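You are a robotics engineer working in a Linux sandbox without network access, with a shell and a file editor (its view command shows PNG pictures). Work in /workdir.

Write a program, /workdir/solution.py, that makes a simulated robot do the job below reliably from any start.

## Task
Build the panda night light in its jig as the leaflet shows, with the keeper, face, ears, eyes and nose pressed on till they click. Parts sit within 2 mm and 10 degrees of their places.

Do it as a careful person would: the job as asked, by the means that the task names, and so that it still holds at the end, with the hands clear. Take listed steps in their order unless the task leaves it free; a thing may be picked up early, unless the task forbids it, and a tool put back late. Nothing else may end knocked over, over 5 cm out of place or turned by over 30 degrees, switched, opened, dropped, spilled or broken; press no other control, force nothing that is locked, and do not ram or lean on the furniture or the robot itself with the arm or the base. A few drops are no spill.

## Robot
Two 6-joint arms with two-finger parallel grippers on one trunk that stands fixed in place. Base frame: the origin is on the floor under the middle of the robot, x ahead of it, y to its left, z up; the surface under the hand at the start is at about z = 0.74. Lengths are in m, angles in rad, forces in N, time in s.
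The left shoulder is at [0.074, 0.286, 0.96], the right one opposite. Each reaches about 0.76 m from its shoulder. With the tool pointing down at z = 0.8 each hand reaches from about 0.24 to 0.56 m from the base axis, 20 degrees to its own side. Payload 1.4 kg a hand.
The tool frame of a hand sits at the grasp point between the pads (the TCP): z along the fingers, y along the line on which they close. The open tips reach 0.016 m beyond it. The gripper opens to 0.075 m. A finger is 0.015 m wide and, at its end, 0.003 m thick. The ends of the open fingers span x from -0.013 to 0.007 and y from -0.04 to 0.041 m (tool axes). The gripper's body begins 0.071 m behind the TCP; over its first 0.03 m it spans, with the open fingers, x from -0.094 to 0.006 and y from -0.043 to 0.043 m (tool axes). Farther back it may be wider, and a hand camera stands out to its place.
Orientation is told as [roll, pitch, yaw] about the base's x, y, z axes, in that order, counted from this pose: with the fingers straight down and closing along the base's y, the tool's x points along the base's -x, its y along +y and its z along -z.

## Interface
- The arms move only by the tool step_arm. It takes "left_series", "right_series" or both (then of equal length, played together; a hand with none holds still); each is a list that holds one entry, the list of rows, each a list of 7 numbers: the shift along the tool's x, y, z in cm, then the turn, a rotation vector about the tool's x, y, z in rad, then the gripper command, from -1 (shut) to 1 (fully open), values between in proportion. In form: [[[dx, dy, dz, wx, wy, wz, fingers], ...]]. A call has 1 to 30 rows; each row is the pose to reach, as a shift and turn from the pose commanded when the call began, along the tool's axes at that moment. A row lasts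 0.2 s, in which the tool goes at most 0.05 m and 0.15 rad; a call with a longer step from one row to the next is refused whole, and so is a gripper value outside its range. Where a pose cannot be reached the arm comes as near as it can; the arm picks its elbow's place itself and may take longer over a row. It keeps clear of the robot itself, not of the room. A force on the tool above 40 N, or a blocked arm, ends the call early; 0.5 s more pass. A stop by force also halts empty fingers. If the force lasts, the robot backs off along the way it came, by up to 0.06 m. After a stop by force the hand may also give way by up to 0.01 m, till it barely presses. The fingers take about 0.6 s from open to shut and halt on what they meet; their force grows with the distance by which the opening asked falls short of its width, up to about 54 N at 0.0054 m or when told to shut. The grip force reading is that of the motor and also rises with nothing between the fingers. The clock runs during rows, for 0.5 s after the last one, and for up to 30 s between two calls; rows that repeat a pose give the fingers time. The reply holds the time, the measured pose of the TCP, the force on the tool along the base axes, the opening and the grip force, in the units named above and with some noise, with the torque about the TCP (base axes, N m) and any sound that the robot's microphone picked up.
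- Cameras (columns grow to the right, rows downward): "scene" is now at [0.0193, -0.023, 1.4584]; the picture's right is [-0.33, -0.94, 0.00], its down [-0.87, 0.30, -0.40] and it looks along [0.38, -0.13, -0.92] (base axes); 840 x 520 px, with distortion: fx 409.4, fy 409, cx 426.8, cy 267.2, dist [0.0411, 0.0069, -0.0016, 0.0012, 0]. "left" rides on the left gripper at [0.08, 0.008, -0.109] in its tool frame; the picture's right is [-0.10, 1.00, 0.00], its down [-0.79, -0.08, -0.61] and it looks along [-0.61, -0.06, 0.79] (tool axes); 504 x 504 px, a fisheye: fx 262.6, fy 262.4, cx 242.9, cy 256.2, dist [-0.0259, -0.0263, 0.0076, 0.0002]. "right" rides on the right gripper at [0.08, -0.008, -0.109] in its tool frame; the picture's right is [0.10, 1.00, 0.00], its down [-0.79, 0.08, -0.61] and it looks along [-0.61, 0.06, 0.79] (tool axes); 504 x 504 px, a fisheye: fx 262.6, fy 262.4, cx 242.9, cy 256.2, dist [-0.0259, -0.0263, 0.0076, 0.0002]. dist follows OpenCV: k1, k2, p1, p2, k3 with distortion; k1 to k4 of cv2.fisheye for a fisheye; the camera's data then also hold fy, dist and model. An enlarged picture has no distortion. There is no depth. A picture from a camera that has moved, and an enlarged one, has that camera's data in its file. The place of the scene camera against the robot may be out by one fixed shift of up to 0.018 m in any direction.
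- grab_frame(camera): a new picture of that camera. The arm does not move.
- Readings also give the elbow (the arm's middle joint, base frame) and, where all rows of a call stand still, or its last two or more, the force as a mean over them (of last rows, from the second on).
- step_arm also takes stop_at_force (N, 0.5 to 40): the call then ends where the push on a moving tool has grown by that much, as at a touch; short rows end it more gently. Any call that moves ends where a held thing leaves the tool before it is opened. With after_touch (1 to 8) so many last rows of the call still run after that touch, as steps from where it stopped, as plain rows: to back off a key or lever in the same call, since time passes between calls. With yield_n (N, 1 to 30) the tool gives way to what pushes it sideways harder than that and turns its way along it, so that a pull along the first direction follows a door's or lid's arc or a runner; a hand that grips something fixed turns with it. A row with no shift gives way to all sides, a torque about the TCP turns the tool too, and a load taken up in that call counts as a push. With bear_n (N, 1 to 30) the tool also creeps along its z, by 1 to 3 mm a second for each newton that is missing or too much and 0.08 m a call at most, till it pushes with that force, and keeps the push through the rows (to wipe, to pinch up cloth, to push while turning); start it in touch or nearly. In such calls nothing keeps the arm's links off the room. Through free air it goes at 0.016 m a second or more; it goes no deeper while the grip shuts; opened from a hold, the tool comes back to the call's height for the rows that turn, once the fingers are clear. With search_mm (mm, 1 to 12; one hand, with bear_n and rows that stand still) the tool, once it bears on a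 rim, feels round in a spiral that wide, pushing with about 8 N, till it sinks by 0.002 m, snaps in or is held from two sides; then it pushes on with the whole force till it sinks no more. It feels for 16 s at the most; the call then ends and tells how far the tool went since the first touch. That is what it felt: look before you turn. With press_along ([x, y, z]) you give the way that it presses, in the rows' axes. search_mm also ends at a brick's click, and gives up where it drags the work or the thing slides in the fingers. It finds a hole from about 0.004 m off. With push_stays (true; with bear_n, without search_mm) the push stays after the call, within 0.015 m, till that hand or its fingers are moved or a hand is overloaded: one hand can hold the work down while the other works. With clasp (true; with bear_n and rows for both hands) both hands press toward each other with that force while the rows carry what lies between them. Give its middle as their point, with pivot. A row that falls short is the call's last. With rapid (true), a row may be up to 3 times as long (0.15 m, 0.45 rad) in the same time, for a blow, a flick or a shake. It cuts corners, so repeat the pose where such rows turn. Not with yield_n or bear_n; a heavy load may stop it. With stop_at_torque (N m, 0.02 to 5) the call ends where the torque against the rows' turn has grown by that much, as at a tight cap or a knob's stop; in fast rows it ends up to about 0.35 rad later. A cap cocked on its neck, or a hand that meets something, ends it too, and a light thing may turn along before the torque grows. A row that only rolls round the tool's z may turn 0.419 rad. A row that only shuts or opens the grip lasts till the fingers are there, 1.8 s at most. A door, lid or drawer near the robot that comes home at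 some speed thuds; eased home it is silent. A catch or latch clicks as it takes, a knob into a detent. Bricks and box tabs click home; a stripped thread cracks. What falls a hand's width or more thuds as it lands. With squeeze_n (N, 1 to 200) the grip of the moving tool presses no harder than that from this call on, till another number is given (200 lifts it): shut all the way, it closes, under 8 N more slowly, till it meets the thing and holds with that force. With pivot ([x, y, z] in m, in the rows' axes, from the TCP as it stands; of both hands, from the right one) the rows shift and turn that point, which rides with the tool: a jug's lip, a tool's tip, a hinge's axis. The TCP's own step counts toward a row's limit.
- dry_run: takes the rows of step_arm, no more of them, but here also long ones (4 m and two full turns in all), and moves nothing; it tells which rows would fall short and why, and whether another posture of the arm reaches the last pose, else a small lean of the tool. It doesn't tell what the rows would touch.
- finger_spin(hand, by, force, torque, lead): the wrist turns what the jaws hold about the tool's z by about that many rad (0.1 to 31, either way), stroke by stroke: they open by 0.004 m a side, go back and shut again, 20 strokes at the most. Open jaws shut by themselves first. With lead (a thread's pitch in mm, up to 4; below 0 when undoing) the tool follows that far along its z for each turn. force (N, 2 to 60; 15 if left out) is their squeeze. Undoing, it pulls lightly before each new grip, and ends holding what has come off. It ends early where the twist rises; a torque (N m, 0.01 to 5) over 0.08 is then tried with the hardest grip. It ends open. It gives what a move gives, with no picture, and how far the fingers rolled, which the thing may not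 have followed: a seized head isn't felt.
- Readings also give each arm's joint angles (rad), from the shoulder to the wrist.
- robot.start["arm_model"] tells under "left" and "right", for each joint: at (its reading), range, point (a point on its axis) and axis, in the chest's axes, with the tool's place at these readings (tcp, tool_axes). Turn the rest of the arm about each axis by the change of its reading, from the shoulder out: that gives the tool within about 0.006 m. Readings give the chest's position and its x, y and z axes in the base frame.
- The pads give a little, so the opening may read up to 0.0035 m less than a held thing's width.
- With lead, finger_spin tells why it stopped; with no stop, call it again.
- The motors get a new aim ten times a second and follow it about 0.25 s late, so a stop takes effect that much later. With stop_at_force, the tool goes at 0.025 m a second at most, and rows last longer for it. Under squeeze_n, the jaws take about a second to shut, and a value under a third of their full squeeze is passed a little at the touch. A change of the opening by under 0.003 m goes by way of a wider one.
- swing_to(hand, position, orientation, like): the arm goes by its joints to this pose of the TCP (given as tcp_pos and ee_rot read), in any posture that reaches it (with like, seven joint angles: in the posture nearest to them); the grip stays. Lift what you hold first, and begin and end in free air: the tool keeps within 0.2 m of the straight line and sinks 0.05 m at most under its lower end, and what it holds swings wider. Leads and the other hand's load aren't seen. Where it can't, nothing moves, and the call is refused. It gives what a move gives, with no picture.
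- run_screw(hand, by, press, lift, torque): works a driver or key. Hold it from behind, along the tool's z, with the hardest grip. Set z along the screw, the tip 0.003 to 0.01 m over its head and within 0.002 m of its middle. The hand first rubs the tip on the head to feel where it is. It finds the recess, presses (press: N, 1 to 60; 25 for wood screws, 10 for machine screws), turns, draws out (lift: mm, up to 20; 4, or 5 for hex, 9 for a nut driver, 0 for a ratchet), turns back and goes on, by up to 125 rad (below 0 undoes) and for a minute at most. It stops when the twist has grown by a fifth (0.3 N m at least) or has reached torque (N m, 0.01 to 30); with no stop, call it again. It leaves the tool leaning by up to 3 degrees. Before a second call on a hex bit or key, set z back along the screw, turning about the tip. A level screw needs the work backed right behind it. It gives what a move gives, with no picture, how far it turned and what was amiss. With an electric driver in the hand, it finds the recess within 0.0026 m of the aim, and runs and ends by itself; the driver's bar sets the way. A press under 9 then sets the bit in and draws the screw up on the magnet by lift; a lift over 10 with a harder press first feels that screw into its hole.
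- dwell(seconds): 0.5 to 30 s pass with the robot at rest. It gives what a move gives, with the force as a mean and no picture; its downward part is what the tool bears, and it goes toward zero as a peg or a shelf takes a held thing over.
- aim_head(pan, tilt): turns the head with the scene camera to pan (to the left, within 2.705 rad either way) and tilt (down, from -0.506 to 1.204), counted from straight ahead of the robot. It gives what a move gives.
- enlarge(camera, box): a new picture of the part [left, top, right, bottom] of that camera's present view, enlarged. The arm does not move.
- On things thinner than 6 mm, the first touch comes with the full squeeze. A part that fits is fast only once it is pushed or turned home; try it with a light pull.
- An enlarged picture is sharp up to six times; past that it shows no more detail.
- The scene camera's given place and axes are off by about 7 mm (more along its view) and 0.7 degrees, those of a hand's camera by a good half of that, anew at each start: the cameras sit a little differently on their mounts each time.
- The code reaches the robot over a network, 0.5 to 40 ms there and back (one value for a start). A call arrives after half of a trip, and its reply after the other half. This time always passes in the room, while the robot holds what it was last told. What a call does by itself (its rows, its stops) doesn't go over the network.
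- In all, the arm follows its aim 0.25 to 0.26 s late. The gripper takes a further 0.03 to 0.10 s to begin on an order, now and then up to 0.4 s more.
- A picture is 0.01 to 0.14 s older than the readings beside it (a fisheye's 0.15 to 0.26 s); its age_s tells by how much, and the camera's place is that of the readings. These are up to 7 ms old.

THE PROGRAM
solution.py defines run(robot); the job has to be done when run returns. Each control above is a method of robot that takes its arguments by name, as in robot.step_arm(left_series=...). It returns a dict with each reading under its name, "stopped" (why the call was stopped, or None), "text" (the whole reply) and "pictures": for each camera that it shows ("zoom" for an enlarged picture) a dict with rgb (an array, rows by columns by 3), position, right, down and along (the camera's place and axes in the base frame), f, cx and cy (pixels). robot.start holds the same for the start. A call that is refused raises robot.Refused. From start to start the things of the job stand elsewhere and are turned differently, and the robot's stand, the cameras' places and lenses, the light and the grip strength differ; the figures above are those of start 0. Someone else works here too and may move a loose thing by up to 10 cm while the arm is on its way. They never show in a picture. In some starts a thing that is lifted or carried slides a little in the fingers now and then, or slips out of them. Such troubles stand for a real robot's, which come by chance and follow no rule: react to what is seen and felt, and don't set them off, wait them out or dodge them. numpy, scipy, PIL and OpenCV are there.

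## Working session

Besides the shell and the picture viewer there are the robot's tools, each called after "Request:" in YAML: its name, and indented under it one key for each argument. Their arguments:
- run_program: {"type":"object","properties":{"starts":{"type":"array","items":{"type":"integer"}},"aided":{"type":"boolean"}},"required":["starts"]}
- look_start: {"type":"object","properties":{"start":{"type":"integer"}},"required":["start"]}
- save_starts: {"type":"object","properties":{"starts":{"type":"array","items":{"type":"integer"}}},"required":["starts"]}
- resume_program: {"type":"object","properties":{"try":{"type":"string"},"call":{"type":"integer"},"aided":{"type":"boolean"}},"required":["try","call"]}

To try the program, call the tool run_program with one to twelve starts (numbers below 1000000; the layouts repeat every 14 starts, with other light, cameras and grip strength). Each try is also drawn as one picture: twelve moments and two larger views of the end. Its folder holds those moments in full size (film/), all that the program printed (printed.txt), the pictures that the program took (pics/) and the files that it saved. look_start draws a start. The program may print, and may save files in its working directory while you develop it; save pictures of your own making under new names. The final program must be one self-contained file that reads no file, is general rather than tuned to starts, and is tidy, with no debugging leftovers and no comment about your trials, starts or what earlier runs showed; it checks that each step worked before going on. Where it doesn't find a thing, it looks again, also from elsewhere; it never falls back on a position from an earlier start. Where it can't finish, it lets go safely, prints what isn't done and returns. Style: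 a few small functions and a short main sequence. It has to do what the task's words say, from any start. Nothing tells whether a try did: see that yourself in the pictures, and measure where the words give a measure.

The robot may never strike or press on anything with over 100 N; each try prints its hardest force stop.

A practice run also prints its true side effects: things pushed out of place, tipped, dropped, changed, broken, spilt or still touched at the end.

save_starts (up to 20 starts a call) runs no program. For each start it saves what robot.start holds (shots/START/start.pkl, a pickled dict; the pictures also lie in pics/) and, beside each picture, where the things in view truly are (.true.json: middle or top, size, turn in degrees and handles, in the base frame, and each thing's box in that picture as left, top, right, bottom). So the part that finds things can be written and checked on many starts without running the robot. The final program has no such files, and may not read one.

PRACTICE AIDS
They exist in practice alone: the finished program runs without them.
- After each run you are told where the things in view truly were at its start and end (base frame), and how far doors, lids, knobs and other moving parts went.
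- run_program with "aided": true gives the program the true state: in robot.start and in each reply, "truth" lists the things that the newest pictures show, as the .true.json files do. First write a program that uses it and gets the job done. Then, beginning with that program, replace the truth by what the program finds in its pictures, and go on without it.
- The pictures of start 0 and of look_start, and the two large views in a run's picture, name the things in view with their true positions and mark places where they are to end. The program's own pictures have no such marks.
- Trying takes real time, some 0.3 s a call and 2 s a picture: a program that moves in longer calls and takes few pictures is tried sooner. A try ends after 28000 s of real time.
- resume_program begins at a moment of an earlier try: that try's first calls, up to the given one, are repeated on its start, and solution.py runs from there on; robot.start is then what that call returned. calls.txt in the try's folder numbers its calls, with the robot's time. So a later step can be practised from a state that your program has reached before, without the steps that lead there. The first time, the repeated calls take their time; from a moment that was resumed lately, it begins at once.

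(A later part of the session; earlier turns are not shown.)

```bash
cd /workdir && cat src/d_arm.py
```

```text
# ---------------------------------------------------------------- arms

STIFFNESS = np.array([80, 80, 90, 20, 10, 10])              # N m / rad
DRAG = np.array([0.007, 0.026, 0.016, 0.012, 0.010, 0.010])  # rad by which a sliding joint trails its aim
SLIDE = np.array([0.01, 0.03, 0.025, 0.03, 0.02, 0.02])    # rad that a joint needs to slide evenly
STROKE = 0.028
SAG = 0.02  # by which a rising hand may stay below its aim
CHEST = pose((0, 0, 0.96))


def way_in(T):
    """The way a hand comes down on a part: as steeply as its fingers' plane allows."""
    closing = T[..., :3, 1]
    return unit(closing * closing[..., 2:] - Z)


def lifted(T, height):
    return pose(-way_in(T) * height) @ T


class Listener:
    """The robot, with a count of the clicks that its replies tell of; a pop undoes one, or an earlier part's."""

    def __init__(self, robot):
        self.robot, self.start, self.clicks, self.loosened = robot, robot.start, 0, False

    def __getattr__(self, name):
        def call(**arguments):
            try:
                reply = getattr(self.robot, name)(**arguments)
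            except self.robot.Refused as refusal:
                raise Trouble(f"{name} was refused: {refusal}") from refusal
            for sound in re.findall("snap|click|pop", " ".join(re.findall("heard.*", reply["text"]))):
                self.loosened |= sound == "pop" and not self.clicks
                self.clicks = max(0, self.clicks + (-1 if sound == "pop" else 1))
            return reply
        return call


class Chain:
    """An arm's kinematics as the robot reads them."""

    def __init__(self, start, side):
        model, real = start["arm_model"][side], [0, 1, 3, 4, 5, 6]
        chest = pose(start["chest position"], Rotation.from_matrix(np.transpose(start["chest axes"])).as_matrix())
        self.at, self.range, point, axis = (np.array(model[key])[real] for key in ("at", "range", "point", "axis"))
        self.point, self.axis = carry(chest, point), unit(axis) @ chest[:3, :3].T
        self.tool = chest @ pose(model["tcp"], Rotation.from_matrix(np.transpose(model["tool_axes"])).as_matrix())

    def moved(self, q, joints):
        """How so many of the first joints, at these angles, have moved the rest of the arm."""
        T = np.eye(4)
        for point, axis, angles in zip(self.point[:joints], self.axis, np.transpose(q - self.at)):
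            T = T @ pose(point) @ turn(axis, angles) @ pose(-point)
        return T

    def forward(self, q):
        return self.moved(q, 6) @ self.tool

    def jacobian(self, q):
        T = self.forward(q + np.eye(7, 6) * 1e-6)
        return np.c_[T[:6, :3, 3] - T[6, :3, 3], rotvec(T[:6, :3, :3] @ T[6, :3, :3].T)].T * 1e6

    def inverse(self, T):
        """Joint angles for tool poses, and how far they stay from the arm's limits."""
        p, a, n = self.point, self.axis, self.axis[1]
        wrist = p[5] + a[5] * ((p[4] - p[5]) @ a[5])
        moved = np.reshape(T, (-1, 4, 4)) @ inv(self.tool)
        reach = carry(moved, wrist) - p[0]
        swing = angle(np.cross(n, Z), reach, a[0])
        back = rot(-swing[:, None] * a[0])
        reach, R = np.einsum("nij,nj->ni", back, reach) + p[0], back @ moved[:, :3, :3]
        pointing = R @ a[5]
        hinge = unit(np.cross(n, pointing)) * np.sign(np.cross(n, a[5]) @ a[4])
        pitch = angle(a[4], hinge, n)
        pitched = rot(pitch[:, None] * n)
        yaw, roll = angle(pitched @ a[5], pointing, hinge), angle(hinge, R @ a[4], pointing)
        upper, fore, aim = (v @ (np.cross(n, Z) - 1j * Z)
                            for v in (p[2] - p[1], p[3] - p[2], reach + pitched @ (p[3] - wrist) - p[1]))
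        bend = np.arccos(np.clip((abs(aim) ** 2 - abs(upper) ** 2 - abs(fore) ** 2) / abs(2 * upper * fore), -1, 1))
        elbow = np.maximum(bend, 0.3) - np.angle(fore / upper)
        shoulder = np.angle(aim / (upper + fore * np.exp(1j * elbow)))
        middle, half = self.range.mean(1), np.ptp(self.range, axis=1) / 2
        q = (self.at + np.c_[swing, shoulder, elbow, pitch - shoulder - elbow, yaw, roll] - middle + np.pi) \
            % (2 * np.pi) - np.pi
        room = np.minimum((half - abs(q)).min(1), (bend - 0.3) / 2)
        return (np.clip(q, -half, half) + middle).reshape(np.shape(T)[:-2] + (6,)), room.reshape(np.shape(T)[:-2])


class Arm:
    """One arm with its camera; it learns how far its hand truly is from where it is read."""

    def __init__(self, robot, side):
        self.robot, self.side, self.chain = robot, side, Chain(robot.start, side)
        self.lens = robot.start["pictures"][side]
        self.load = None
        self.note(robot.start)
        self.mount = self.told_mount = inv(self.chain.forward(self.q)) @ camera_pose(self.lens)
        self.error = np.zeros(18)  # joint offsets; shift and turn of the arm's foot; the same of the tool
        self.doubt = np.diag(np.square(np.repeat([0.015, 0.04, 14 * MM, 0.012, 1.5 * MM, 0.007], 3)))
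        self.drag, self.stroke, self.strokes = np.array([DRAG, DRAG]), None, 0
        self.aim, self.opening = self.q, 0.075

    def note(self, reply):
        R = Rotation.from_euler("xyz", reply[self.side + "_ee_rot"]).as_matrix() @ DOWN
        self.q = self.chain.inverse(pose(reply[self.side + "_tcp_pos"], R))[0]
        self.reply, self.gap = reply, reply[self.side + "_finger_gap"]
        TRACE(self)

    def tool(self, q=None, error=None):
        """The hand's true pose at joint readings."""
        q, e = self.q if q is None else q, self.error if error is None else error
        return nudge(CHEST, e[6:12]) @ inv(CHEST) @ self.chain.forward(q + e[:6]) @ pose(e[12:15], rot(e[15:]))

    def joints(self, T):
        e = self.error
        q, room = self.chain.inverse(CHEST @ inv(nudge(CHEST, e[6:12])) @ T @ inv(pose(e[12:15], rot(e[15:]))))
        return q - e[:6], room

    def learn(self, seen, true):
        """Kalman step: a thing that stands at the pose `true` was just seen at the pose `seen`."""
        held = inv(self.tool()) @ seen
        H = np.array([diff(self.tool(error=self.error + e) @ held, seen) for e in np.eye(18) * 1e-5]).T * 1e5
        gain = self.doubt @ H.T @ inv(H @ self.doubt @ H.T + np.diag(spread(1, 1, 0.3, 0.2) ** 2))
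        self.error, self.doubt = self.error + gain @ diff(true, seen), self.doubt - gain @ H @ self.doubt

    def look(self, point, radius):
        picture = enlarge(self.robot, self.side, self.lens, carry(inv(self.tool() @ self.mount), point), radius)
        self.q = self.chain.inverse(camera_pose(picture) @ inv(self.told_mount))[0]
        return View(picture, self.tool() @ self.mount, [(fingers(self.gap, FINGER), self.tool())])

    def swing(self, q):
        """Goes to joint angles in one move; afterwards the arm's aim is known for sure."""
        T = self.chain.forward(q)
        turned = Rotation.from_matrix(T[:3, :3] @ DOWN).as_euler("xyz")
        self.note(self.robot.swing_to(hand=self.side, position=T[:3, 3].tolist(), orientation=turned.tolist()))
        self.aim = q

    def play(self, aims, pace=0.04, **options):
        """Sends joint angles, one set for each row, with more rows where the tool would go faster than `pace`."""
        aims = np.clip(aims, self.chain.range[:, 0] + 0.015, self.chain.range[:, 1] - 0.015)
        aims = np.vstack([self.ramp(start, end, pace) for start, end in zip([self.aim, *aims], aims)])
        aims = np.array([self.fenced(aim) for aim in aims])
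        grip = float(np.clip(self.opening / 0.0375 - 1, -1, 1))
        for i in range(0, len(aims), 30):
            steps, gap = inv(self.chain.forward(self.aim)) @ self.chain.forward(aims[i:i + 30]), self.gap
            rows = [[*(T[:3, 3] * 100).tolist(), *rotvec(T[:3, :3]).tolist(), grip] for T in steps]
            self.note(self.robot.step_arm(**{self.side + "_series": [rows]}, **options))
            self.aim, why = aims[i:i + 30][-1], self.reply["stopped"]
            if why or "out of reach" in self.reply["text"]:
                self.aim = self.q
                if "left the tool" in str(why) and abs(self.gap - gap) < 1.5 * MM:
                    return self.play(aims[i + norm(aims[i:i + 30] - self.q, axis=1).argmin():], pace)
                raise (Stopped if why else Trouble)(f"the {self.side} arm was held up")

    def fenced(self, aim):
        """The robot takes no aim with the fingers too near its own front, so there the wrist lags behind."""
        balls = hand_at(self.chain.forward(aim), max(self.gap, self.opening))
        lack = (BALLS[:, 3] - apart(PLATE, balls / MM))[BALLS[:, 2] > -50].max() - 0.5
        if lack < 0:
            return aim
        lever = self.chain.jacobian(aim)[0] * [0, 0, 0, 1, 1, 0]
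        return aim + lever / (lever @ lever) * min(lack, 14) * MM

    def ramp(self, start, end, pace):
        speed = np.max([abs(self.chain.jacobian(q) @ (end - start)) for q in (start, (start + end) / 2, end)], 0)
        rows = int(max(norm(speed[:3]) / pace, norm(speed[3:]) / 0.12)) + 1
        return np.linspace(start, end, rows + 1)[1:]

    def grip(self, opening, **options):
        self.opening = opening
        self.play([self.aim] * (3 if opening else 5), **options)

    def prepare(self, T):
        """Lays out a straight way down to a pose on which every joint slides, so that friction repeats."""
        J = self.chain.jacobian(self.joints(T)[0])
        straight, tilt = np.linalg.solve(J, np.array([[*way_in(T) * STROKE, 0, 0, 0], [0, 0, 0, *J[3:, 1]]]).T).T
        stroke = max((straight + tilt * a for a in span(0.07, 0.01)),
                     key=lambda s: min(1.2, *abs(s / SLIDE)[1:4]) - 4 * norm(J[3:] @ s))
        early = np.where(stroke < 0, -1, 1) * np.maximum(SLIDE - abs(stroke), 0)
        left = np.linspace(1, 0, 13)[:, None] ** 1.7
        self.stroke, self.strokes = -stroke * left - early * np.maximum(3 * left - 2, 0), 0

    def lead(self, down=True):
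        """How far each joint's aim must run ahead of it on the stroke."""
        forward = (self.stroke[0] < 0) == down
        return np.where(forward, self.drag[0], -self.drag[1])

    def descend(self, T, free=True, beyond=0):
        """Comes down the stroke to a pose and slowly on beyond it; returns what is left to go.
        In free air, the joints' drag is learnt from that."""
        q = self.joints(T)[0]
        top, way = q + self.stroke[0] + self.lead(down=False), list(q + self.stroke[1:])
        for depth in np.linspace(0, 1, 1 + int(beyond / MM * 1.2)) ** 1.4 * beyond:
            way.append(self.joints(lifted(T, -depth))[0])
        self.play([top, top, top, *(way + self.lead())], 0.02)
        T = lifted(T, -beyond)
        if free:
            self.strokes, short = self.strokes + 1, self.aim - self.lead() - self.q
            for way, sign in enumerate((1, -1)):
                self.drag[way] += sign * (sign * self.stroke[0] < 0) * short / min(self.strokes, 2.5)
            self.drag = np.clip(self.drag, DRAG - 0.03, DRAG + 0.03)
        return diff(T, self.tool())

    def hover(self, T, within):
        """Comes down to a pose in free air till it is met."""
        return any(norm(self.descend(T)[:3]) < within and self.strokes > 1 for _ in range(4))

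    def bend(self, force, lever=(0, 0, 0)):
        """How far the joints' springs must be wound for the hand to bear down, at a lever from its tool point."""
        return np.r_[Z, np.cross(lever, Z)] @ self.chain.jacobian(self.q) * -force / STIFFNESS

    def slide(self, T, pace=0.005, force=0):
        """Goes straight to a near pose."""
        step, rows = self.joints(T)[0] - self.q, int(norm(diff(T, self.tool())[:3]) / pace) + 2
        self.play(self.q + self.bend(force) + np.clip(3 * step, -DRAG, DRAG) + np.linspace(0 * step, step, rows))

    def rise(self, height):
        self.slide(lifted(self.tool(), height))

    def press(self, *forces, lever=(0, 0, 0)):
        """Bears down on what the hand touches, harder and harder till it clicks."""
        for force in forces:
            if self.robot.clicks:
                return
            bend = self.bend(force, lever)
            with suppress(Stopped):
                self.play([self.q + bend + np.clip(bend, -DRAG, DRAG)] * 2, 0.008)
            say('  press', force, 'z %.1f' % (self.tool()[2, 3] / MM), self.reply[self.side + '_contact_force'])

    def relax(self):
        self.play([self.q] * 2)
```

```bash
cd /workdir && cat src/e_bench.py
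```

```text
# ---------------------------------------------------------------- the bench

# Upright prisms in the jig's frame (mm): middle x and y, half sizes, corner radius, top, turn.
TABLE, MAT = -32, -20
FITTINGS = [(-35, 0, 100, 220, 8, MAT, 0), (0, 0, 42, 52, 0, 0, 0), (0, 0, 28, 36, 26, 2.8, 0),
            (0, 0, 42.4, 17, 0, 2.8, 0), (10, 115, 11.4, 31.5, 0, -1.4, 0), (-70, 130, 22, 18, 0, -12, 0),
            (-57, -135, 12, 75, 0, -12, 0), (-112, -80, 14, 45, 0, -12, 0),
            *((36.4 * s, 0, 6, 17, 0, 6.2, 0) for s in BOTH), *((0, 44.35 * s, 15, 6, 0, 6.2, 0) for s in BOTH),
            *((33.3, 34.5 * s, 8, 8, 8, 14.4, 0) for s in BOTH), *((0, 22 * s, 4, 4, 4, 15.5, 0) for s in BOTH),
            *((0, 22 * s, 2, 2, 2, 21, 0) for s in BOTH), *((25.5 * s, 0, 2, 3, 0, 19, 0) for s in BOTH),
            *((0, 33.5 * s, 3, 2, 0, 19, 0) for s in BOTH),
            *((x, y, 1.5, 4.5, 1.5, 14.5, np.arctan2(y / 36.7 ** 2, x / 28.6 ** 2))
              for x, y, _ in oval(28.6, 36.7, 0, power=2.36, n=24) / MM)]
FACE_PRISMS = [(0, 0, 30 - inset, 38 - inset, 29 - inset, top, 0) for inset, top in ((0, 26.5), (1.3, 29), (3, 30.4))]
NEIGHBOURS = [(0, 650, 135, 400, 0, -18, 0), (0, 670, 135, 400, 0, 62, 0),
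              (-30, -682, 125, 400, 8, MAT, 0), (-30, -692, 100, 400, 0, -1, 0), (-20, -790, 130, 400, 0, 30, 0)]
SIDE_LEAFLETS = [(220 + h * 0.58, 670 * s, 100, 400, 0, TABLE + h + 40, 0) for s in BOTH for h in range(0, 260, 40)]
PLATE = (62, 0, 106, 440, 0, 876, 0)  # the robot's own shoulder plate, in the base frame
UPPER_ARM = 46  # its radius


def beside(prism, points):
    """How far points lie outside a prism's ground plan."""
    x, y, a, b, r, _, yaw = prism
    p = (points[..., 0] - x + 1j * (points[..., 1] - y)) * np.exp(-1j * yaw)
    u, v = abs(p.real) - a + r, abs(p.imag) - b + r
    return np.hypot(np.maximum(u, 0), np.maximum(v, 0)) + np.minimum(np.maximum(u, v), 0) - r


def apart(prism, points):
    """How far points lie from a prism."""
    out, up = beside(prism, points), points[..., 2] - prism[5]
    return np.where((out > 0) & (up > 0), np.hypot(out, up), np.maximum(out, up))


def brush(size):
    return cv2.getStructuringElement(cv2.MORPH_ELLIPSE, (size, size))


def hand_balls():
    """Balls that fill the hand (mm): middle, radius, and which finger carries each."""
    balls = []
    for z in (14.8, 12.5, 9.5, 6, 1, -5, -12, -21, -32, -44, -56):
        front, back, thick = (np.interp(-z, [-f[0] for f in FINGER], [f[i] for f in FINGER]) for i in (1, 2, 3))
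        for x, r in ((front - thick / 2, thick / 2), ((front + back) / 2, thick / 2.5), (back + 1, thick / 4)):
            balls += [(x, r * s, z, r + 0.03 * (15 - z), s) for s in BOTH]
    balls += [(x, y, -79, 19, 0) for x in (-81, -55, -30, -7) for y in (-30, 0, 30)]
    balls += [(-44, 0, -112, 42, 0), (83, 0, -118, 25, 0), (50, 0, -115, 13, 0), (20, 0, -112, 16, 0),
              *((x, 14 * s, -58, 15, s) for x in (-4, -84) for s in BOTH)]
    return np.array(balls)


BALLS = hand_balls()
RADII = np.r_[BALLS[:, 3], 48, 48, 48, 48]
SLACK = np.r_[np.clip(-0.15 * BALLS[:, 2], 0, 9), 9, 9, 9, 9]  # what is far from the fingertips is placed less surely


def hand_at(T, gap):
    return carry(T, BALLS[:, :3] * MM + np.multiply.outer(np.multiply.outer(gap, BALLS[:, 4]), Y) / 2)


def limb_at(arm, T, gap):
    """The hand's balls, and four more for the wrist and the forearm."""
    wrist = carry(T, np.array([-44, 0, -166]) * MM)
    side = unit(np.cross(Z, wrist - arm.chain.point[0]))
    out = unit(np.cross(T[..., :3, 2], side))
    top = wrist + np.cross(out, side) * 0.074
    more = [wrist, (wrist + top) / 2 + out * 0.046, top, top + np.cross(Z, side) * 0.08 + Z * 0.045]
    return np.concatenate([hand_at(T, gap), np.stack(more, -2)], -2)


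class Bench:
    """What stands where: the jig with its board, the leaflet, the robot's own plate and the parts."""

    def __init__(self, jig, leaflet):
        self.jig, self.leaflet, self.built, self.loose = jig, leaflet, [], []
        L = inv(jig) @ leaflet
        yaw = rotvec(L[:3, :3])[2]
        self.backdrop = [(*carry(L, X * (0.1 + h * 0.58))[:2] / MM, 100, 210, 0, TABLE + h / MM + 20, yaw)
                         for h in np.arange(0, 0.26, 0.02)] + SIDE_LEAFLETS
        self.place_plate(np.zeros(3))

    def place_plate(self, shift):
        x, y, top = carry(inv(self.jig), np.array([0.062, 0, 0.87]) + shift) / MM
        self.plate = (x, y, 100, 440, 0, top, -rotvec(self.jig[:3, :3])[2])

    def prism(self, kind, T):
        corners = carry(inv(self.jig) @ T, kind.shape.corners) / MM
        (x, y), (a, b), yaw = cv2.minAreaRect(np.float32(corners[:, :2]))
        boxy = kind in (BLADES, KEEPERS)
        return x, y, a / 2, b / 2, 0 if boxy else min(a, b) * 0.48, corners[:, 2].max(), yaw * DEG

    def solid(self):
        built = [self.prism(kind, T) for kind, T in self.built if kind is not FACES]
        return FITTINGS + built + FACE_PRISMS * self.has(FACES)

    def ground(self, points):
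        """The height of what lies under points."""
        local = carry(inv(self.jig), np.reshape(points, (-1, 3))) / MM
        tops = [np.where(beside(p, local) < 0, p[5], TABLE) for p in self.solid()]
        return self.jig[2, 3] + np.max(tops, 0) * MM

    def dropped(self, shape, T):
        """The pose lowered or raised till the shape touches the ground; in a holder, its peg sinks in."""
        sunk = T[2, 2] > 0.95 and self.ground(T[:3, 3]) > self.jig[2, 3] + (MAT + 3) * MM
        points = carry(T, shape.points[(shape.points[:, 2] > -0.1 * MM) | (not sunk)][::5])
        return pose(Z * (self.ground(points) - points[:, 2]).max()) @ T

    def clearance(self, points, radii, skip=None, most=20):
        """How far (mm) each ball stays from everything but the loose part at `skip`.
        Loose parts are not known so surely, so they count as touched at worst."""
        shape, loose = points.shape[:-1], self.others(skip)
        points = carry(inv(self.jig), points.reshape(-1, 3)) / MM
        radii, most = (np.broadcast_to(a, shape).ravel() for a in (radii, most))
        room, near, outer = np.minimum(points[:, 2] - radii - TABLE, most), np.arange(len(points)), radii + most
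        for prism in sorted(self.solid() + NEIGHBOURS + self.backdrop + loose + [self.plate], key=lambda p: -p[5]):
            near = near[points[near, 2] < prism[5] + outer[near]]
            i = near[(abs(points[near, :2] - prism[:2]) < np.hypot(*prism[2:4]) + outer[near, None]).all(1)]
            room[i] = np.clip(apart(prism, points[i]) - radii[i], -0.7 if prism in loose else -99, room[i])
        return room.reshape(shape)

    def others(self, skip):
        return [p for p in self.loose if skip is None or beside(p, carry(inv(self.jig), skip) / MM) > 3]

    def has(self, kind):
        return any(built is kind for built, _ in self.built)

    def covers(self):
        built = [(kind.shape, T) for kind, T in self.built]
        return [(HOLLOW_JIG, self.jig), (HOLDERS, self.jig), (LEAFLET, self.leaflet), *built]

    def blobs(self, view):
        """Patches of the parts' paints on and round the board, as (paint, place, area in mm2)."""
        xs, ys = np.arange(-215, 190.), np.arange(-380, 340.)
        points = carry(self.jig, grid(xs, ys, [MAT + 5]) * MM)
        u = view.pixels(points).reshape(len(xs), len(ys), 2)
        steep = unit(view.camera[:3, 3] - points)[:, 2].reshape(u.shape[:2]) > 0.6
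        plan, found = sample(cv2.GaussianBlur(view.image, (0, 0), 0.7), u), []
        blinds = [(LEAFLET, self.leaflet), (SHOULDERS, self.jig @ spot(*self.plate[:2], self.plate[5]))]
        for paint, crack, thin in (("black", 5, 7), ("pink", 1, 3), ("orange", 3, 7), ("gold", 5, 3), ("green", 7, 9)):
            raw, built = painted(plan, paint) & steep, [(k.shape, T) for k, T in self.built if k.paint == paint]
            raw[raw] = view.shows(points[raw.ravel()], built + blinds)
            mask = cv2.morphologyEx(np.uint8(raw), cv2.MORPH_CLOSE, brush(crack))
            for contour in cv2.findContours(mask, cv2.RETR_LIST, cv2.CHAIN_APPROX_NONE)[0]:
                if cv2.contourArea(contour) < 300:
                    cv2.drawContours(mask, [cv2.convexHull(contour)], 0, 1, -1)
            mask = cv2.morphologyEx(mask, cv2.MORPH_OPEN, brush(thin))
            _, labels, stats, middles = cv2.connectedComponentsWithStats(mask)
            solid = np.bincount(labels.ravel(), raw.ravel()) / stats[:, 4] > (0.6 if paint == "black" else 0.3)
            for area, (j, i) in zip(stats[1:, 4][solid[1:]], middles[1:][solid[1:]]):
                point = carry(self.jig, np.array([xs[0] + i, ys[0] + j, MAT + 5]) * MM)
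                ours = min(beside(p, np.array([xs[0] + i, ys[0] + j])) for p in NEIGHBOURS + SIDE_LEAFLETS) > -8
                fair = 8 < area < (3000 if paint == "green" else 900) and xs[0] + i > -174
                if ours and fair:
                    ray = view.camera[:3, 3] - point
                    line = point + np.arange(45, -12, -1)[:, None] * MM * ray / ray[2]
                    top = line[np.argmax(line[:, 2] < self.ground(line) + 7 * MM)]
                    found.append((paint, top, area * (norm(top - view.camera[:3, 3]) / norm(ray)) ** 2))
        return found

    def identify(self, view, kind, point, across):
        """How well a loose part of this kind near a point matches a view at best, and its pose then."""
        shape, covers, tries = kind.shape, self.covers(), []
        blur = max(shape.radius / 12, 1.5 / view.scale(pose(point)))
        ray = (point - view.camera[:3, 3]) / (point - view.camera[:3, 3])[2]
        shifts = grid(span(across, blur * 0.9), span(across, blur * 0.9), [0])
        for R in kind.lies():
            T = pose(point - carry(R, shape.middle)) @ R
            T = pose(ray * (self.dropped(shape, T) - T)[2, 3]) @ T
            score, T = view.sweep(shape, T, shifts, blur, covers[1:2], kind.paint)
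            if not any(k is kind and norm((T - seat)[:3, 3]) < 5 * MM for k, seat in self.built):
                tries.append((score * (1.15 if kind.slope(T)[0] < DEG else 1), T))
        fits = [fit for _, T in sorted(tries, key=lambda t: -t[0])[:10] for fit in self.refine(view, kind, T, covers)]
        return max(fits, key=lambda f: f[0], default=(0, pose(point)))

    def refine(self, view, kind, T, covers):
        """Fits a part on the ground, as it lies of itself and as it might lean on something."""
        T = view.fit(kind.shape, T, spread(5, 7, 12, 12), covers=covers, reaches=(3, 2, 1.4, 1, 0.7))[1]
        slope, level = kind.slope(T)
        for T, give, odds in [(level, 0.3, 1)] * int(slope < 25 * DEG) + [(T, 6, 0.85)] * int(slope > 6 * DEG):
            ray, nearby = T[:3, 3] - view.camera[:3, 3], pose(np.array([0 * X, X, -X, Y, -Y]) * 4 * MM) @ T
            height = min(((self.dropped(kind.shape, near) - T)[2, 3] for near in nearby), key=abs)
            prior = pose(ray / ray[2] * height) @ T if abs(height) < 5 * MM else T
            T = view.fit(kind.shape, T, spread(3, 1.5, give, 6), prior, covers, reaches=(1.4, *FINE))[1]
            yield view.match(kind, T, covers) * odds * (1 if abs(height) < 5 * MM else 0.9), T
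```

```bash
cd /workdir && sed -n 1,250p src/g_job.py
```

```text
# ---------------------------------------------------------------- looking round

LOOKOUTS = [(-150, -20), (80, -20), (-150, -220), (80, -190), (-150, 170), (80, 170), (-40, -230), (-50, 0)]
SHELL_PLAY = np.array([0, 3, -3]) * DEG  # how the shell may be turned in the jig
PUSHES = (14, 18, 22, 25)  # N
PITCHES = (0, 8, -8, 16, -16)  # degrees by which a part may have turned between the pads
PROBES = (0, 0, 0, 1, -1, 0, 2, -2, 0, 1, -1, 3, -3, 0)  # mm along the line of sight, where a picture tells least


def is_seated(kind, part, seat, ray):
    """Whether a part is in its seat, but for the click; along the line of sight a picture tells less than across it."""
    off = diff(part, seat)
    across = np.cross(off[:3] - Z * np.clip(off[2], 0, 2 * MM) * kind.snaps, ray)
    return (norm(across) < (2 if kind.snaps else 1.4) * MM and off[2] < 3.5 * MM
            and norm(off[3:]) * kind.shape.radius < 2.4 * MM)


def miss(kind, part, seat):
    """How far a part's lowest point is from the mouth of its seat."""
    tip = Z * kind.shape.corners[:, 2].min()
    return carry(part, tip) - carry(seat, tip + Z * kind.entry)


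def misjudged(off, ray):
    """The error along the line of sight that makes a touching part seem off the surface."""
    return ray * np.clip(off[2] * ray[2] / (ray[2] ** 2 + 0.07), -3.5 * MM, 3.5 * MM)


class Job:
    def __init__(self, robot):
        self.robot = Listener(robot)
        self.arms = [Arm(self.robot, side) for side in ("left", "right")]
        self.lens = self.eye = self.bench = None
        self.in_vain = []

    def prepare(self):
        for arm in self.arms:
            arm.swing(self.home(arm))
        self.find_bench()
        self.survey()
        for arm in self.arms:
            self.calibrate(arm)

    def home(self, arm):
        return arm.chain.inverse(pose((0.2, 0.4 if arm.side == "left" else -0.4, 1.02), DOWN))[0]

    def other(self, arm):
        return self.arms[arm is self.arms[0]]

    def travel(self, arm, q, opening=0.075):
        """Moves an arm clear of things, once the other one is out of its way."""
        self.retire(self.other(arm))
        self.follow(arm, q, opening)

    def follow(self, arm, q, opening):
        way = np.repeat(route(self.bench, arm, q, opening), 2, axis=0)
        if abs(opening - arm.opening) > 5 * MM:
            arm.opening = min(opening, arm.opening)
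            arm.play(way[:2])
        arm.opening = opening
        arm.play(way, 0.025 if arm.load else 0.04)

    def retire(self, arm):
        if norm(arm.aim - self.home(arm)) > 0.01:
            self.follow(arm, self.home(arm), arm.opening)
            arm.swing(self.home(arm))

    def park(self):
        for arm in self.arms:
            self.retire(arm)

    def scene(self, point, radius):
        picture = enlarge(self.robot, "scene", self.lens, carry(inv(self.eye), point), radius)
        return View(picture, self.eye)

    def find_bench(self):
        """Finds the jig and the leaflet; from here on, the jig sets the frame in which all is placed."""
        for pan in (0, 0.3, -0.3):
            self.robot.aim_head(pan=pan, tilt=0.98)
            self.lens = self.robot.grab_frame(camera="scene")["pictures"]["scene"]
            self.eye = camera_pose(self.lens)
            whole, shifts = View(self.lens, self.eye), grid(span(0.22, 0.004), span(0.28, 0.004), [0])
            T = max((whole.sweep(JIG, pose((0.44, 0, 0.772)) @ turn(Z, a * DEG), shifts, 4 * MM)
                     for a in span(24, 12)), key=lambda s: s[0])[1]
            view = self.scene(T[:3, 3], 0.08)
            T = view.sweep(JIG, T, view.around(T, 10 * MM, 24 * MM, MM), 2 * MM)[1]
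            share, T = view.fit(JIG, T, spread(10, 15, 1, 6), reaches=(3, 3, 2, 2, 1.4, 1, 0.7, 0.5, 0.5))
            if share > 0.5:
                break
        else:
            raise Trouble("the jig is not to be seen")
        jig = pose(T[:3, 3]) @ turn(Z, rotvec(T[:3, :3])[2])
        self.eye = whole.camera = jig @ inv(T) @ self.eye
        shifts = grid(span(0.08, 0.004), span(0.1, 0.005), [0])
        leaflet = max((whole.sweep(LEAFLET, jig @ spot(150, 0, TABLE) @ turn(Z, a * DEG), shifts, 6 * MM)
                       for a in span(12, 2)), key=lambda s: s[0])[1]
        self.bench = Bench(jig, leaflet)
        say('jig', share, mm(diff(T, np.eye(4))))

    def calibrate(self, arm):
        """Finds the fingertips in the hand's camera, then learns the arm's errors from views of the jig."""
        jig, seen, been, good = self.bench.jig, [], [], 0
        for _ in range(11):
            if good:
                q = outlooks(self.bench, arm)
                q = q[cdist(q, been, "seuclidean", V=[0.25, 0.25, 0.25, 1, 1, 3]).min(1).argmax()]
            else:
                q = arm.joints(vantage(self.bench, [arm], carry(jig, Z * 0.01), 0.085, seen)[1])[0]
            seen, been = seen + [carry(arm.tool(q), arm.mount[:3, 3])], been + [q]
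            try:
                self.travel(arm, q)
            except Trouble as trouble:
                say('TROUBLE', trouble)
                self.retire(arm)
                continue
            if not good:
                self.find_fingers(arm)
            view, wide = arm.look(jig[:3, 3], 0.095), 1.2 if good > 2 else 2.5
            shifts = view.around(jig, 14 * MM * wide, 10 * MM * wide, 1.5 * MM)
            T = max((view.sweep(JIG, jig @ turn(Z, a * DEG), shifts, 2.5 * MM) for a in span(2 * wide, 4)),
                    key=lambda s: s[0])[1]
            share, T = view.fit(JIG, T, spread(20, 20, 5, 5), reaches=(4, 3, 3, 2, 2, 1.4, 1, 0.7, 0.5, 0.35, 0.25))
            say('cal', arm.side, round(share, 2), mm(diff(T, jig)))
            if share > 0.52:
                arm.learn(T, jig)
                good += 1
            if good == 7:
                break
        if good < 4:
            raise Trouble(f"the {arm.side} hand's camera does not find the jig")
        q = arm.chain.inverse(pose((0.22, 0, 0.85), DOWN))[0]
        self.bench.place_plate(diff(arm.tool(q), arm.chain.forward(q))[:3])
        say(arm.error * 1e3, self.bench.plate)

    def find_fingers(self, arm):
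        view = View(arm.look(carry(arm.tool(), Z * 0.008), 0.058).picture, arm.mount)
        tips, T = fingers(arm.gap, FINGER[:5]), np.eye(4)
        T = view.sweep(tips, T, view.around(T, 11 * MM, 12 * MM, 0.6 * MM), 0.8 * MM)[1]
        share, T = view.fit(tips, T, spread(5, 5, 0.01, 0.01), reaches=(1, 0.7, 0.5, 0.35, 0.25))
        say('fingers', share, T[:3, 3] / MM); show('fingers', view, [(tips, T)])
        if share > 0.5:
            arm.mount = pose(-T[:3, 3]) @ arm.mount

    def survey(self):
        """Clears the view and lists the loose parts that the head's camera sees."""
        self.park()
        self.bench.loose = []
        return self.sightings(self.scene(carry(self.bench.jig, np.array([-10, -20, MAT]) * MM), 0.21))

    def scan(self, place):
        """Lists more loose parts, which a hand's camera sees round a place."""
        point = carry(self.bench.jig, np.array([*place, MAT]) * MM)
        arm, T = vantage(self.bench, self.arms, point, 0.12, slant=12, ahead=52)
        self.travel(arm, arm.joints(T)[0])
        view = arm.look(point, 0.17)
        view.covers = [(HAND, arm.tool())]
        show('scan', view, [(JIG, self.bench.jig)])
        return self.sightings(view)

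    def sightings(self, view):
        """Notes the parts in a view that are not known yet; returns them as (paint, place, area)."""
        bench, found = self.bench, []
        for paint, point, area in sorted(bench.blobs(view), key=lambda b: b[2]):
            local = carry(inv(bench.jig), point) / MM
            if any(beside(p, local) < 3 for p in bench.loose):
                continue
            if paint == "pink" and area < 60:
                if not bench.has(FACES):
                    match, T = bench.identify(view, FACES, point, 0.032)
                    if match > 0.45:
                        found.append(("white", carry(T, FACE.middle), FACES.area))
                        bench.loose.append(bench.prism(FACES, T))
            elif area > (100 if paint == "black" else 25):
                top = (bench.ground(point)[0] - bench.jig[2, 3]) / MM + {"gold": 9, "green": 12}.get(paint, 17)
                found.append((paint, point, area))
                if beside(FITTINGS[2], local) > 0:
                    bench.loose.append((*local[:2], *[np.sqrt(area / np.pi)] * 3, top, 0))
        say('seen', *[f"{p}{(carry(inv(bench.jig), q)[:2] / MM).round().astype(int).tolist()}{a:.0f}" for p, q, a in found])
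        return found

    def watch(self, point, radius, seen=(), slant=48):
        """Brings one of the hands' cameras close to a place; returns that arm."""
        arm, T = vantage(self.bench, self.arms, point, 0.028 + radius * 0.6, seen, slant)
        self.travel(arm, arm.joints(T)[0])
        return arm

    def inspect(self, kind, point):
        """The pose of a part of this kind near a point, or None if there is none."""
        seen, best, radius = [], (0.58, None), kind.shape.radius + 0.022
        for _ in range(3):
            view = self.watch(point, radius, seen).look(point, radius)
            seen.append(view.camera[:3, 3])
            alike = [EARS, EYES] if kind.paint == "black" else [kind]
            match, T, winner = max(((*self.bench.identify(view, k, point, 0.014), k) for k in alike), key=lambda f: f[0])
            say('inspect', winner.name, round(match, 2), (inv(self.bench.jig) @ T)[:3, 3] / MM, 'tilt', round(np.arccos(T[2, 2] * .99999) / DEG)); show('inspect', view, [(winner.shape, T, self.bench.covers())])
            if match > best[0]:
                best = match, T if winner is kind else None
            if match > 0.7 or match < 0.2 * len(seen):
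                break
        return best[1]

    def find(self, kind):
        """Looks for a part with the head's camera, then with the hands' cameras from all round."""
        for place in [None, *LOOKOUTS]:
            found = [s for s in (self.scan(place) if place else self.survey()) if s[0] == kind.paint]
            for _, point, _ in sorted(found, key=lambda s: abs(np.log(s[2] / kind.area))):
                if not any(k is kind and norm(point - p) < 8 * MM for k, p in self.in_vain):
                    T = self.inspect(kind, point)
                    if T is not None:
                        return T
                    self.in_vain.append((kind, point))
        self.in_vain = []
        raise Trouble(f"the {kind.name} is not to be found")

    # ------------------------------------------------------------ handling

    def opening(self, hand, width, skip, plays=(16, 12, 9, 7, 5, 3.5)):
        """The gap that leaves the fingers most room between a part and what stands round it."""
        gaps = np.minimum(width + np.array(plays) * MM, 0.075)
        clear = self.bench.clearance(hand_at(np.array([hand] * len(gaps)), gaps), BALLS[:, 3], skip).min(1)
        return gaps[np.argmax(np.minimum(clear, (gaps - width) / 2 / MM))]

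    def arrive(self, arm, hand, above, opening=0):
        """Brings a hand to rest above a pose, ready to come down on it."""
        arm.prepare(hand)
        self.travel(arm, arm.joints(lifted(hand, above + STROKE))[0], opening)
        arm.hover(lifted(hand, above), 1.2 * MM)

    def confirm(self, kind, move):
        """Looks again at a part from just above it; returns its pose as the hand's camera has it now."""
        covers, T = self.bench.covers(), move.part
        view = move.arm.look(carry(T, kind.shape.middle), kind.shape.radius + 0.016)
        match, now = view.locate(kind, T, view.around(T, 7 * MM, 3 * MM, 0.7 * MM), spread(2.5, 1.6, 1.5, 4), covers)
        say('  pick', round(match, 2), mm(diff(now, T)), move.arm.opening); show('pick', view, [(kind.shape, now, covers)])
        if match < 0.42 or norm(diff(now, T)[3:]) > 12 * DEG:
            raise Trouble(f"the {kind.name} is not where it was")
        return now

    def pick(self, kind, move):
        arm, hand = move.arm, move.hand
        above = carry(move.part, kind.shape.corners)[:, 2].max() - carry(hand, Z * 0.016)[2] + 7 * MM
        self.arrive(arm, hand, above, self.opening(hand, move.width, carry(move.part, kind.shape.middle)))
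        now = self.confirm(kind, move)
        hand = now @ inv(move.part) @ hand
        if norm(arm.descend(hand, free=False)[:2]) > 2.5 * MM:
            say('  slide', diff(hand, arm.tool())[:3] / MM)
            arm.slide(hand)
        left = diff(hand, arm.tool())[:3] @ hand[:3, :3] / MM
        say('  left', left)
        if (abs(left - Z) > (3.5, 3.5, 4)).any():
```

```bash
cd /workdir && sed -n 250,483p src/g_job.py; cat src/y_main.py src/z_dev.py src/x_run.py build.sh
```

```text
        if (abs(left - Z) > (3.5, 3.5, 4)).any():
            arm.rise(above)
            raise Trouble(f"the fingers do not get round the {kind.name}")
        held = inv(hand) @ now
        held[[0, 2], 3] = (inv(arm.tool()) @ now)[[0, 2], 3]
        arm.relax()
        arm.grip(0, squeeze_n=45)
        arm.load = kind, held
        arm.rise(0.025)
        say('  gap', arm.gap, move.width, arm.reply[arm.side + '_gripper_force'])
        self.check_grip(move)
        if kind is BLADES and move.way == "seat":  # its bright stem shows better here than in the white shell
            self.grasped(arm, arm.look(carry(arm.tool() @ held, BLADE.middle), 0.05), PITCHES)

    def check_grip(self, move):
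        least = move.width / 2 if move.way == "out" else move.width - 4 * MM
        if not least < move.arm.gap < move.width + (4 if move.way == "out" else 2) * MM:
            raise Trouble("the part is not firmly between the fingers")

    def grasped(self, arm, view, pitches):
        """Notes how the held part lies in the fingers. If it may have slid there, these turns are tried too."""
        kind, held = arm.load
        close = View(view.picture, arm.mount, [(fingers(arm.gap + MM, FINGER), np.eye(4))])
        give = np.array([0.8 * MM, 0.5 * MM, 0.8 * MM, 0.7 * DEG, (3 if any(pitches) else 1.5) * DEG, 0.7 * DEG])
        best, middle = close.fit(kind.shape, held, give, reaches=FINE)[1], pose(carry(held, kind.shape.middle))
        match = close.match(kind, best)
        for pitch in pitches:
            if match < (0.52 if pitch else 0.72):
                T = middle @ turn(Y, pitch * DEG) @ inv(middle) @ held
                shifts = close.around(T, 6.5 * MM, 0, 0.3 * MM)
                T = close.sweep(kind.shape, T, shifts[abs(shifts[:, 1]) < MM], 0.6 * MM, paint=kind.paint)[1]
                T = close.fit(kind.shape, T, give, reaches=FINE)[1]
                if close.match(kind, T) > max(0.44, match + 0.1):
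                    best, match = T, close.match(kind, T)
        say('  held', round(match, 2), mm(diff(best, held)))
        arm.load = kind, best
        if any(pitches) and match < 0.42:
            show('askew', view, [(kind.shape, arm.tool() @ arm.load[1])])
            raise Trouble(f"the {kind.name} is askew in the fingers")

    def look_at_work(self, arm, seat, radius=0.05):
        return arm.look((seat[:3, 3] + carry(self.bench.jig, Z * 0.02)) / 2, radius)

    def seat_in(self, view, seat, covers):
        """Where a view shows the seat of a part."""
        jig, closed = self.bench.jig, self.bench.has(FACES)
        covers = [*covers, *((kind.shape, T) for kind, T in self.bench.built if kind.round or not closed)]
        shifts, yaws = view.around(jig, 7 * MM, 3 * MM, 0.7 * MM), turn(Z, SHELL_PLAY)
        if closed:
            share, work, how = 0, HEAD, dict(spread=spread(3, 3, 2.5, 2), covers=covers)
            starts = [view.sweep(HEAD, jig @ yaw, shifts, 1.2 * MM, covers)[1] for yaw in yaws]
        else:
            T = view.sweep(JIG, jig, shifts, 1.2 * MM, covers)[1]
            share, T = view.fit(JIG, T, spread(3, 3, 1, 1.5), covers=covers)
            starts, work, how = T @ yaws, SHELL, dict(spread=spread(1, 0.5, 0.3, 1), covers=covers, reaches=FINE)
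        found, T = view.fit(work, max((view.fit(work, T, **how) for T in starts), key=lambda fit: fit[0])[1], **how)
        SEEN[:] = [(work, T, covers)], [share, found]
        if max(share, found) < 0.3:
            show('lost', view, SEEN[0]); say('  lost', share, found)
            raise Trouble("the work is not to be seen in the jig")
        return T @ inv(jig) @ seat

    def sight(self, kind, move, pitches=()):
        """Looks at the held part over the work: its pose, its seat, and the way to the camera."""
        arm = move.arm
        self.check_grip(move)
        view = self.look_at_work(arm, move.end, 0.06 if kind is FACES else 0.05)
        self.grasped(arm, view, pitches)
        part = arm.tool() @ arm.load[1]
        seat = self.seat_in(view, move.end, [(kind.shape, part)])
        say('  sight', np.array(SEEN[1]), 'seat', mm(diff(seat, move.end)), 'part', mm(diff(part, seat))); show('sight', view, [(kind.shape, part)] + SEEN[0])
        return part, seat, unit(view.camera[:3, 3] - part[:3, 3])

    def entry(self, kind, move, pitches=PITCHES):
        """The pose of the hand at which the held part is about to enter its seat."""
        return pose(Z * kind.entry) @ self.sight(kind, move, pitches)[1] @ inv(move.arm.load[1])

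    def feel(self, kind, move):
        """Touches the held part's peg down on the face; returns by how much the camera misjudges its distance."""
        arm, jig = move.arm, self.bench.jig
        flat = np.clip(carry(inv(jig), move.end[:3, 3]) / MM - 7.5 * X, (-18, -20, 30.4), (16, 20, 30.4))
        move = move._replace(end=pose(carry(jig, flat * MM), move.end[:3, :3]))
        self.arrive(arm, pose(Z * kind.entry) @ move.end @ inv(arm.load[1]), 0.007)
        arm.descend(self.entry(kind, move), free=False, beyond=6 * MM)
        arm.relax()
        part, seat, ray = self.sight(kind, move)
        arm.rise(0.012)
        return misjudged(miss(kind, part, seat), ray)

    def peck(self, kind, arm, hand, push):
        """Brings the held part down on the mouth of its seat and beyond; returns how deep it went before any push."""
        arm.descend(hand, free=False, beyond=4.5 * MM if kind is EARS else min(kind.entry + 4 * MM, 13 * MM))
        depth = (hand - arm.tool())[2, 3]
        if kind is BLADES and depth > 2.6 * MM:
            arm.slide(pose(-Z * (kind.entry + 3 * MM)) @ hand)
        if kind.push and (kind is not BLADES or depth > 2.6 * MM):
            arm.press(push)
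        return depth

    def insert(self, kind, move):
        """Sets the held part into its seat; after a miss, what the touch showed corrects the aim.
        An ear's tab tips under a push, so an ear is only slipped in."""
        arm, outward = move.arm, unit((move.end - self.bench.jig)[:3, 3] * [1, 1, 0] + 1e-9)
        shift = felt = self.feel(kind, move) if kind.round else np.zeros(3)
        entry = pose(Z * kind.entry) @ move.end @ inv(arm.load[1])
        for k, probe in enumerate(PROBES):
            if k % 4 == 0:
                self.arrive(arm, pose(shift) @ entry, 0.014 if kind is EARS else 0.007)
                entry = self.entry(kind, move, (0,) if kind is BLADES and k < 8 else PITCHES)
            probe = unit(entry[:3, :3] @ (arm.mount - arm.load[1])[:3, 3]) * [1, 1, 0] * probe * MM
            depth = self.peck(kind, arm, pose(shift + probe) @ entry, kind.push + k / 2)
            say('  PECK', k, 'depth %.1f %.1f' % (depth / MM, (pose(shift) @ entry - arm.tool())[2, 3] / MM), 'shift', shift / MM)
            if self.robot.clicks:
                return
            if kind is EARS and (shift - felt)[2] - depth > 3 * MM:  # it has caught on the edge of the face
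                shift = shift + probe + outward * 2 * MM
                arm.rise(0.008)
                continue
            arm.relax()
            part, seat, ray = self.sight(kind, move)
            off = miss(kind, part, seat)
            if is_seated(kind, pose(-felt) @ part, seat, ray) or kind is BLADES and off[2] < -6 * MM:
                return arm.press(*PUSHES * (kind in (KEEPERS, FACES)))
            if off[2] > -4 * MM:
                bias = misjudged(off, ray) if (off - felt)[2] < 3 * MM else felt
                shift = (shift - (off - bias - probe) * (0.8 if k == 0 else 0.55)) * [1, 1, 0] + Z * bias[2]
            arm.rise(0.008 - min(off[2], 0))
            if norm(shift[:2]) > 7 * MM:
                shift = felt
        raise Trouble(f"the {kind.name} does not go in")

    def seat(self, kind, move):
        """Brings the held part to its seat and lets go of it there."""
        self.insert(kind, move)
        self.release(move.arm)

    def thumb(self, kind, seat):
        """Presses a part home with the fingertips."""
        arm, hand, gap = plan_press(self.bench, self.arms, kind, seat)
        self.arrive(arm, hand, 0.012, gap)
        view = self.look_at_work(arm, seat)
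        there = self.seat_in(view, seat, [(kind.shape, seat)])
        say('  thumb', arm.side, hand[:3, 2], mm(diff(there, seat))); show('thumb', view, [(kind.shape, there)] + SEEN[0])
        hand = pose((there - seat)[:3, 3]) @ hand
        arm.descend(hand, free=False, beyond=4 * MM)
        arm.press(10, *PUSHES, lever=(there - hand)[:3, 3] * [0.3, 0.3, 0])
        arm.rise(0.025)

    def sits(self, kind, seat):
        """Whether a hand's camera shows a part in its seat."""
        view = self.look_at_work(self.watch(carry(seat, Z * 0.008), 0.05, slant=33), seat, 0.055)
        there = self.seat_in(view, seat, [(kind.shape, seat)])
        covers = [(HOLLOW_JIG, there @ inv(seat) @ self.bench.jig)]
        match, T = view.locate(kind, there, view.around(there, 4 * MM, 0, 0.5 * MM), spread(2, 2, 3, 3), covers)
        say('  sits', round(match, 2), mm(diff(T, there))); show('sits', view, [(kind.shape, T, covers)] + SEEN[0])
        return match > 0.45 and is_seated(kind, T, there, unit(view.camera[:3, 3] - T[:3, 3]))

    def is_home(self, kind, move):
        """Whether a part has clicked or, if it is one that does not, lies in its seat."""
        for _ in range(3):
            if self.robot.clicks:
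                return True
            if not self.sits(kind, move.end):
                return False
            if not kind.snaps:
                return True
            self.thumb(kind, move.end)
        return bool(self.robot.clicks)

    def release(self, arm):
        kind, held = arm.load
        if not (kind.round and self.robot.clicks):  # a peg would pop out again as the arm springs back
            arm.relax()
        arm.grip(self.opening(arm.tool(), arm.gap + MM, carry(arm.tool() @ held, kind.shape.middle), (6, 4.5, 3)))
        arm.load = None
        arm.rise(0.025)

    def set_down(self, arm, end):
        hand = end @ inv(arm.load[1])
        self.arrive(arm, hand, 0.007)
        arm.descend(lifted(hand, -0.001), free=False)
        self.release(arm)

    def recover(self):
        """After a trouble: takes both hands back, which makes their aim sure again, and lays down what they hold."""
        for arm in self.arms:
            if arm.load and (self.robot.clicks or arm.gap < MM):
                self.release(arm)
            elif arm.load:
                arm.rise(0.025)
            self.retire(arm)
            if arm.load:
                self.set_down(arm, plan_drop(self.bench, arm))

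    def perform(self, kind, move):
        """Makes one move; returns where the part lies then, if that is on the bench."""
        self.pick(kind, move)
        if move.way == "seat":
            return self.seat(kind, move)
        self.set_down(move.arm, move.end)
        return self.inspect(kind, carry(move.end, kind.shape.middle))

    def install(self, kind, place):
        """Brings a part to its seat, by way of the mat where it has to be turned upright."""
        seat, T, move, failed, troubled, self.robot.clicks = self.bench.jig @ place, None, None, [], False, 0
        for _ in range(12):
            try:
                if troubled:
                    self.recover()
                troubled = False
                if move and move.way == "seat" and self.is_home(kind, move):
                    say('DONE', kind.name, self.robot.clicks, move.arm.reply['time'])
                    return self.bench.built.append((kind, seat))
                move = plan_move(self.bench, self.arms, kind, self.find(kind) if T is None else T, seat, failed)
                say('PLAN', kind.name, round(move.cost, 1), move.arm.side, move.way, 'lean', np.arccos(-.99999 * np.array([move.hand[2, 2], (move.end @ inv(move.part) @ move.hand)[2, 2]])) / DEG, 'grip', (inv(move.hand) @ move.part)[:3, 3] / MM, move.width, 'endtilt', round(np.arccos(move.end[2, 2] * .99999) / DEG), 't', move.arm.reply['time'])
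                T = self.perform(kind, move)
            except Trouble as trouble:
                say('TROUBLE', trouble)
                T, failed, troubled = None, failed + [move.hand if move else np.eye(4)], True
            if len(failed) > 3: break
        raise Trouble(f"the {kind.name} is not in")

    def finish(self):
        """Lets go of all and takes both hands back."""
        for _ in range(3 if self.bench else 0):
            with suppress(Trouble):
                return self.recover()

    def tighten(self):
        """Presses the ears, the eyes and the nose once more, if one of them may have popped out."""
        for kind, seat in self.bench.built:
            if kind.round and self.robot.loosened:
                self.robot.clicks = 0
                self.thumb(kind, seat)


def run(robot):
    job = Job(robot)
    try:
        job.prepare()
        for kind, place in STEPS:
            job.install(kind, place)
        job.tighten()
    except Trouble as trouble:
        missing = STEPS[len(job.bench.built):] if job.bench else STEPS
        print(f"Not finished: {trouble}. Not in yet: {', '.join(kind.name for kind, _ in missing) or 'nothing'}.")
    job.finish()
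import pickle, time, traceback
np.set_printoptions(precision=2, suppress=True, linewidth=200)
LOG, SEEN = [], []
def slim(r): return {a: b for a, b in r.items() if a not in ("pictures", "truth", "arm_model")}
def mm(d): return np.r_[d[:3] / MM, d[3:] / DEG]
def draw(v, items, z=2, gain=1):
    im = cv2.resize(np.clip(v.image[..., ::-1] * float(gain), 0, 255).astype(np.uint8), None, fx=z, fy=z, interpolation=cv2.INTER_CUBIC)
    for k, it in enumerate(items):
        for p in v.edges(*it)[1]: cv2.circle(im, tuple(int(x) for x in ((p + .5) * z - .5) * 16), 16, [(0, 0, 255), (0, 255, 0), (255, 0, 255), (255, 255, 0)][k % 4], -1, cv2.LINE_AA, 4)
    return im

class TimeUp(BaseException): pass
CAP = 3200
def say(*a): print(*a, flush=True)
def TRACE(arm):
    r = arm.reply
    if r['time'] > CAP: raise TimeUp()
    for line in r['text'].split('\n'):
        if not line.startswith(('time', 'left_', 'right_', 'chest', 'head', 'truth')) and line.strip() and 'joints allow' not in line and 'so far' not in line and r['time'] > 0: say('   text', r['time'], line[:150])
SHOT = [0]
def show(tag, v, items):
    SHOT[0] += 1; name = f'v{SHOT[0]:03d}_{tag}'
    im = draw(v, items, 1.5, 1.2); cv2.putText(im, name, (4, 22), 0, .8, (0, 255, 255), 2); cv2.imwrite(name + '.jpg', im)
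    pickle.dump((v.picture, v.camera, [it[1] for it in items]), open(name + '.pkl', 'wb'))
import sys, os
def keep(job, k):
    arms = [{a: v for a, v in vars(arm).items() if a in ('mount', 'told_mount', 'error', 'doubt', 'drag', 'aim', 'opening', 'lens')} for arm in job.arms]
    b = job.bench
    pickle.dump(dict(arms=arms, lens=job.lens, eye=job.eye, jig=b.jig, leaflet=b.leaflet, plate=b.plate, time=max(a.reply['time'] for a in job.arms)), open(f'state{k}.pkl', 'wb'))
def restore(job, f, k):
    s = pickle.load(open(f, 'rb')); job.lens, job.eye = s['lens'], s['eye']
    job.bench = Bench(s['jig'], s['leaflet']); job.bench.plate = s['plate']
    job.bench.built = [(kind, s['jig'] @ place) for kind, place in STEPS[:k]]
    for arm, d in zip(job.arms, s['arms']): vars(arm).update(d)
class Tap:
    def __init__(self, robot): self.robot, self.start, self.Refused, self.file = robot, robot.start, robot.Refused, open('tap.pkl', 'wb')
    def __getattr__(self, name):
        def call(**a):
            r = getattr(self.robot, name)(**a); pickle.dump((name, a, slim(r), r.get('truth'), time.process_time()), self.file); self.file.flush(); return r
        return call
def run(robot):
    out = sys.stdout; sys.stdout = open('log.txt', 'w'); bad = []
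    try:
        tap, first = Tap(robot), 0
        if robot.start.get('time', 1) > 0:
            import glob
            s = os.getcwd().split('start')[-1].split('_')[0]; tap.start = pickle.load(open(f'/workdir/shots/{s}/start.pkl', 'rb'))
            job = Job(tap); now = robot.start['time']
            f = min(glob.glob(f'/workdir/runs/*_start{s}/state*.pkl'), key=lambda f: abs(pickle.load(open(f, 'rb'))['time'] - now))
            first = int(f[-5]); restore(job, f, first); say('resumed', f, now)
            for arm in job.arms: arm.note(robot.start)
        else:
            job = Job(tap)
            job.prepare()
        for k, (kind, place) in list(enumerate(STEPS))[first:]:
            keep(job, k)
            try:
                job.install(kind, place)
            except Trouble as t:
                say('GAVE UP', t); bad.append(kind.name); job.recover()
                if kind is FACES or len(bad) > 1: break
        job.tighten(); job.finish()
    except (Exception, TimeUp):
        traceback.print_exc(file=sys.stdout); print(traceback.format_exc()[-200:], file=out)
    print('not in:', bad, file=out)
#!/bin/bash
# build.sh [extra files]: solution.py from the library and the given dev files
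cd /workdir; cat src/[a-w]_*.py "$@" > solution.py; python3 -c "import ast;ast.parse(open('solution.py').read())"
```

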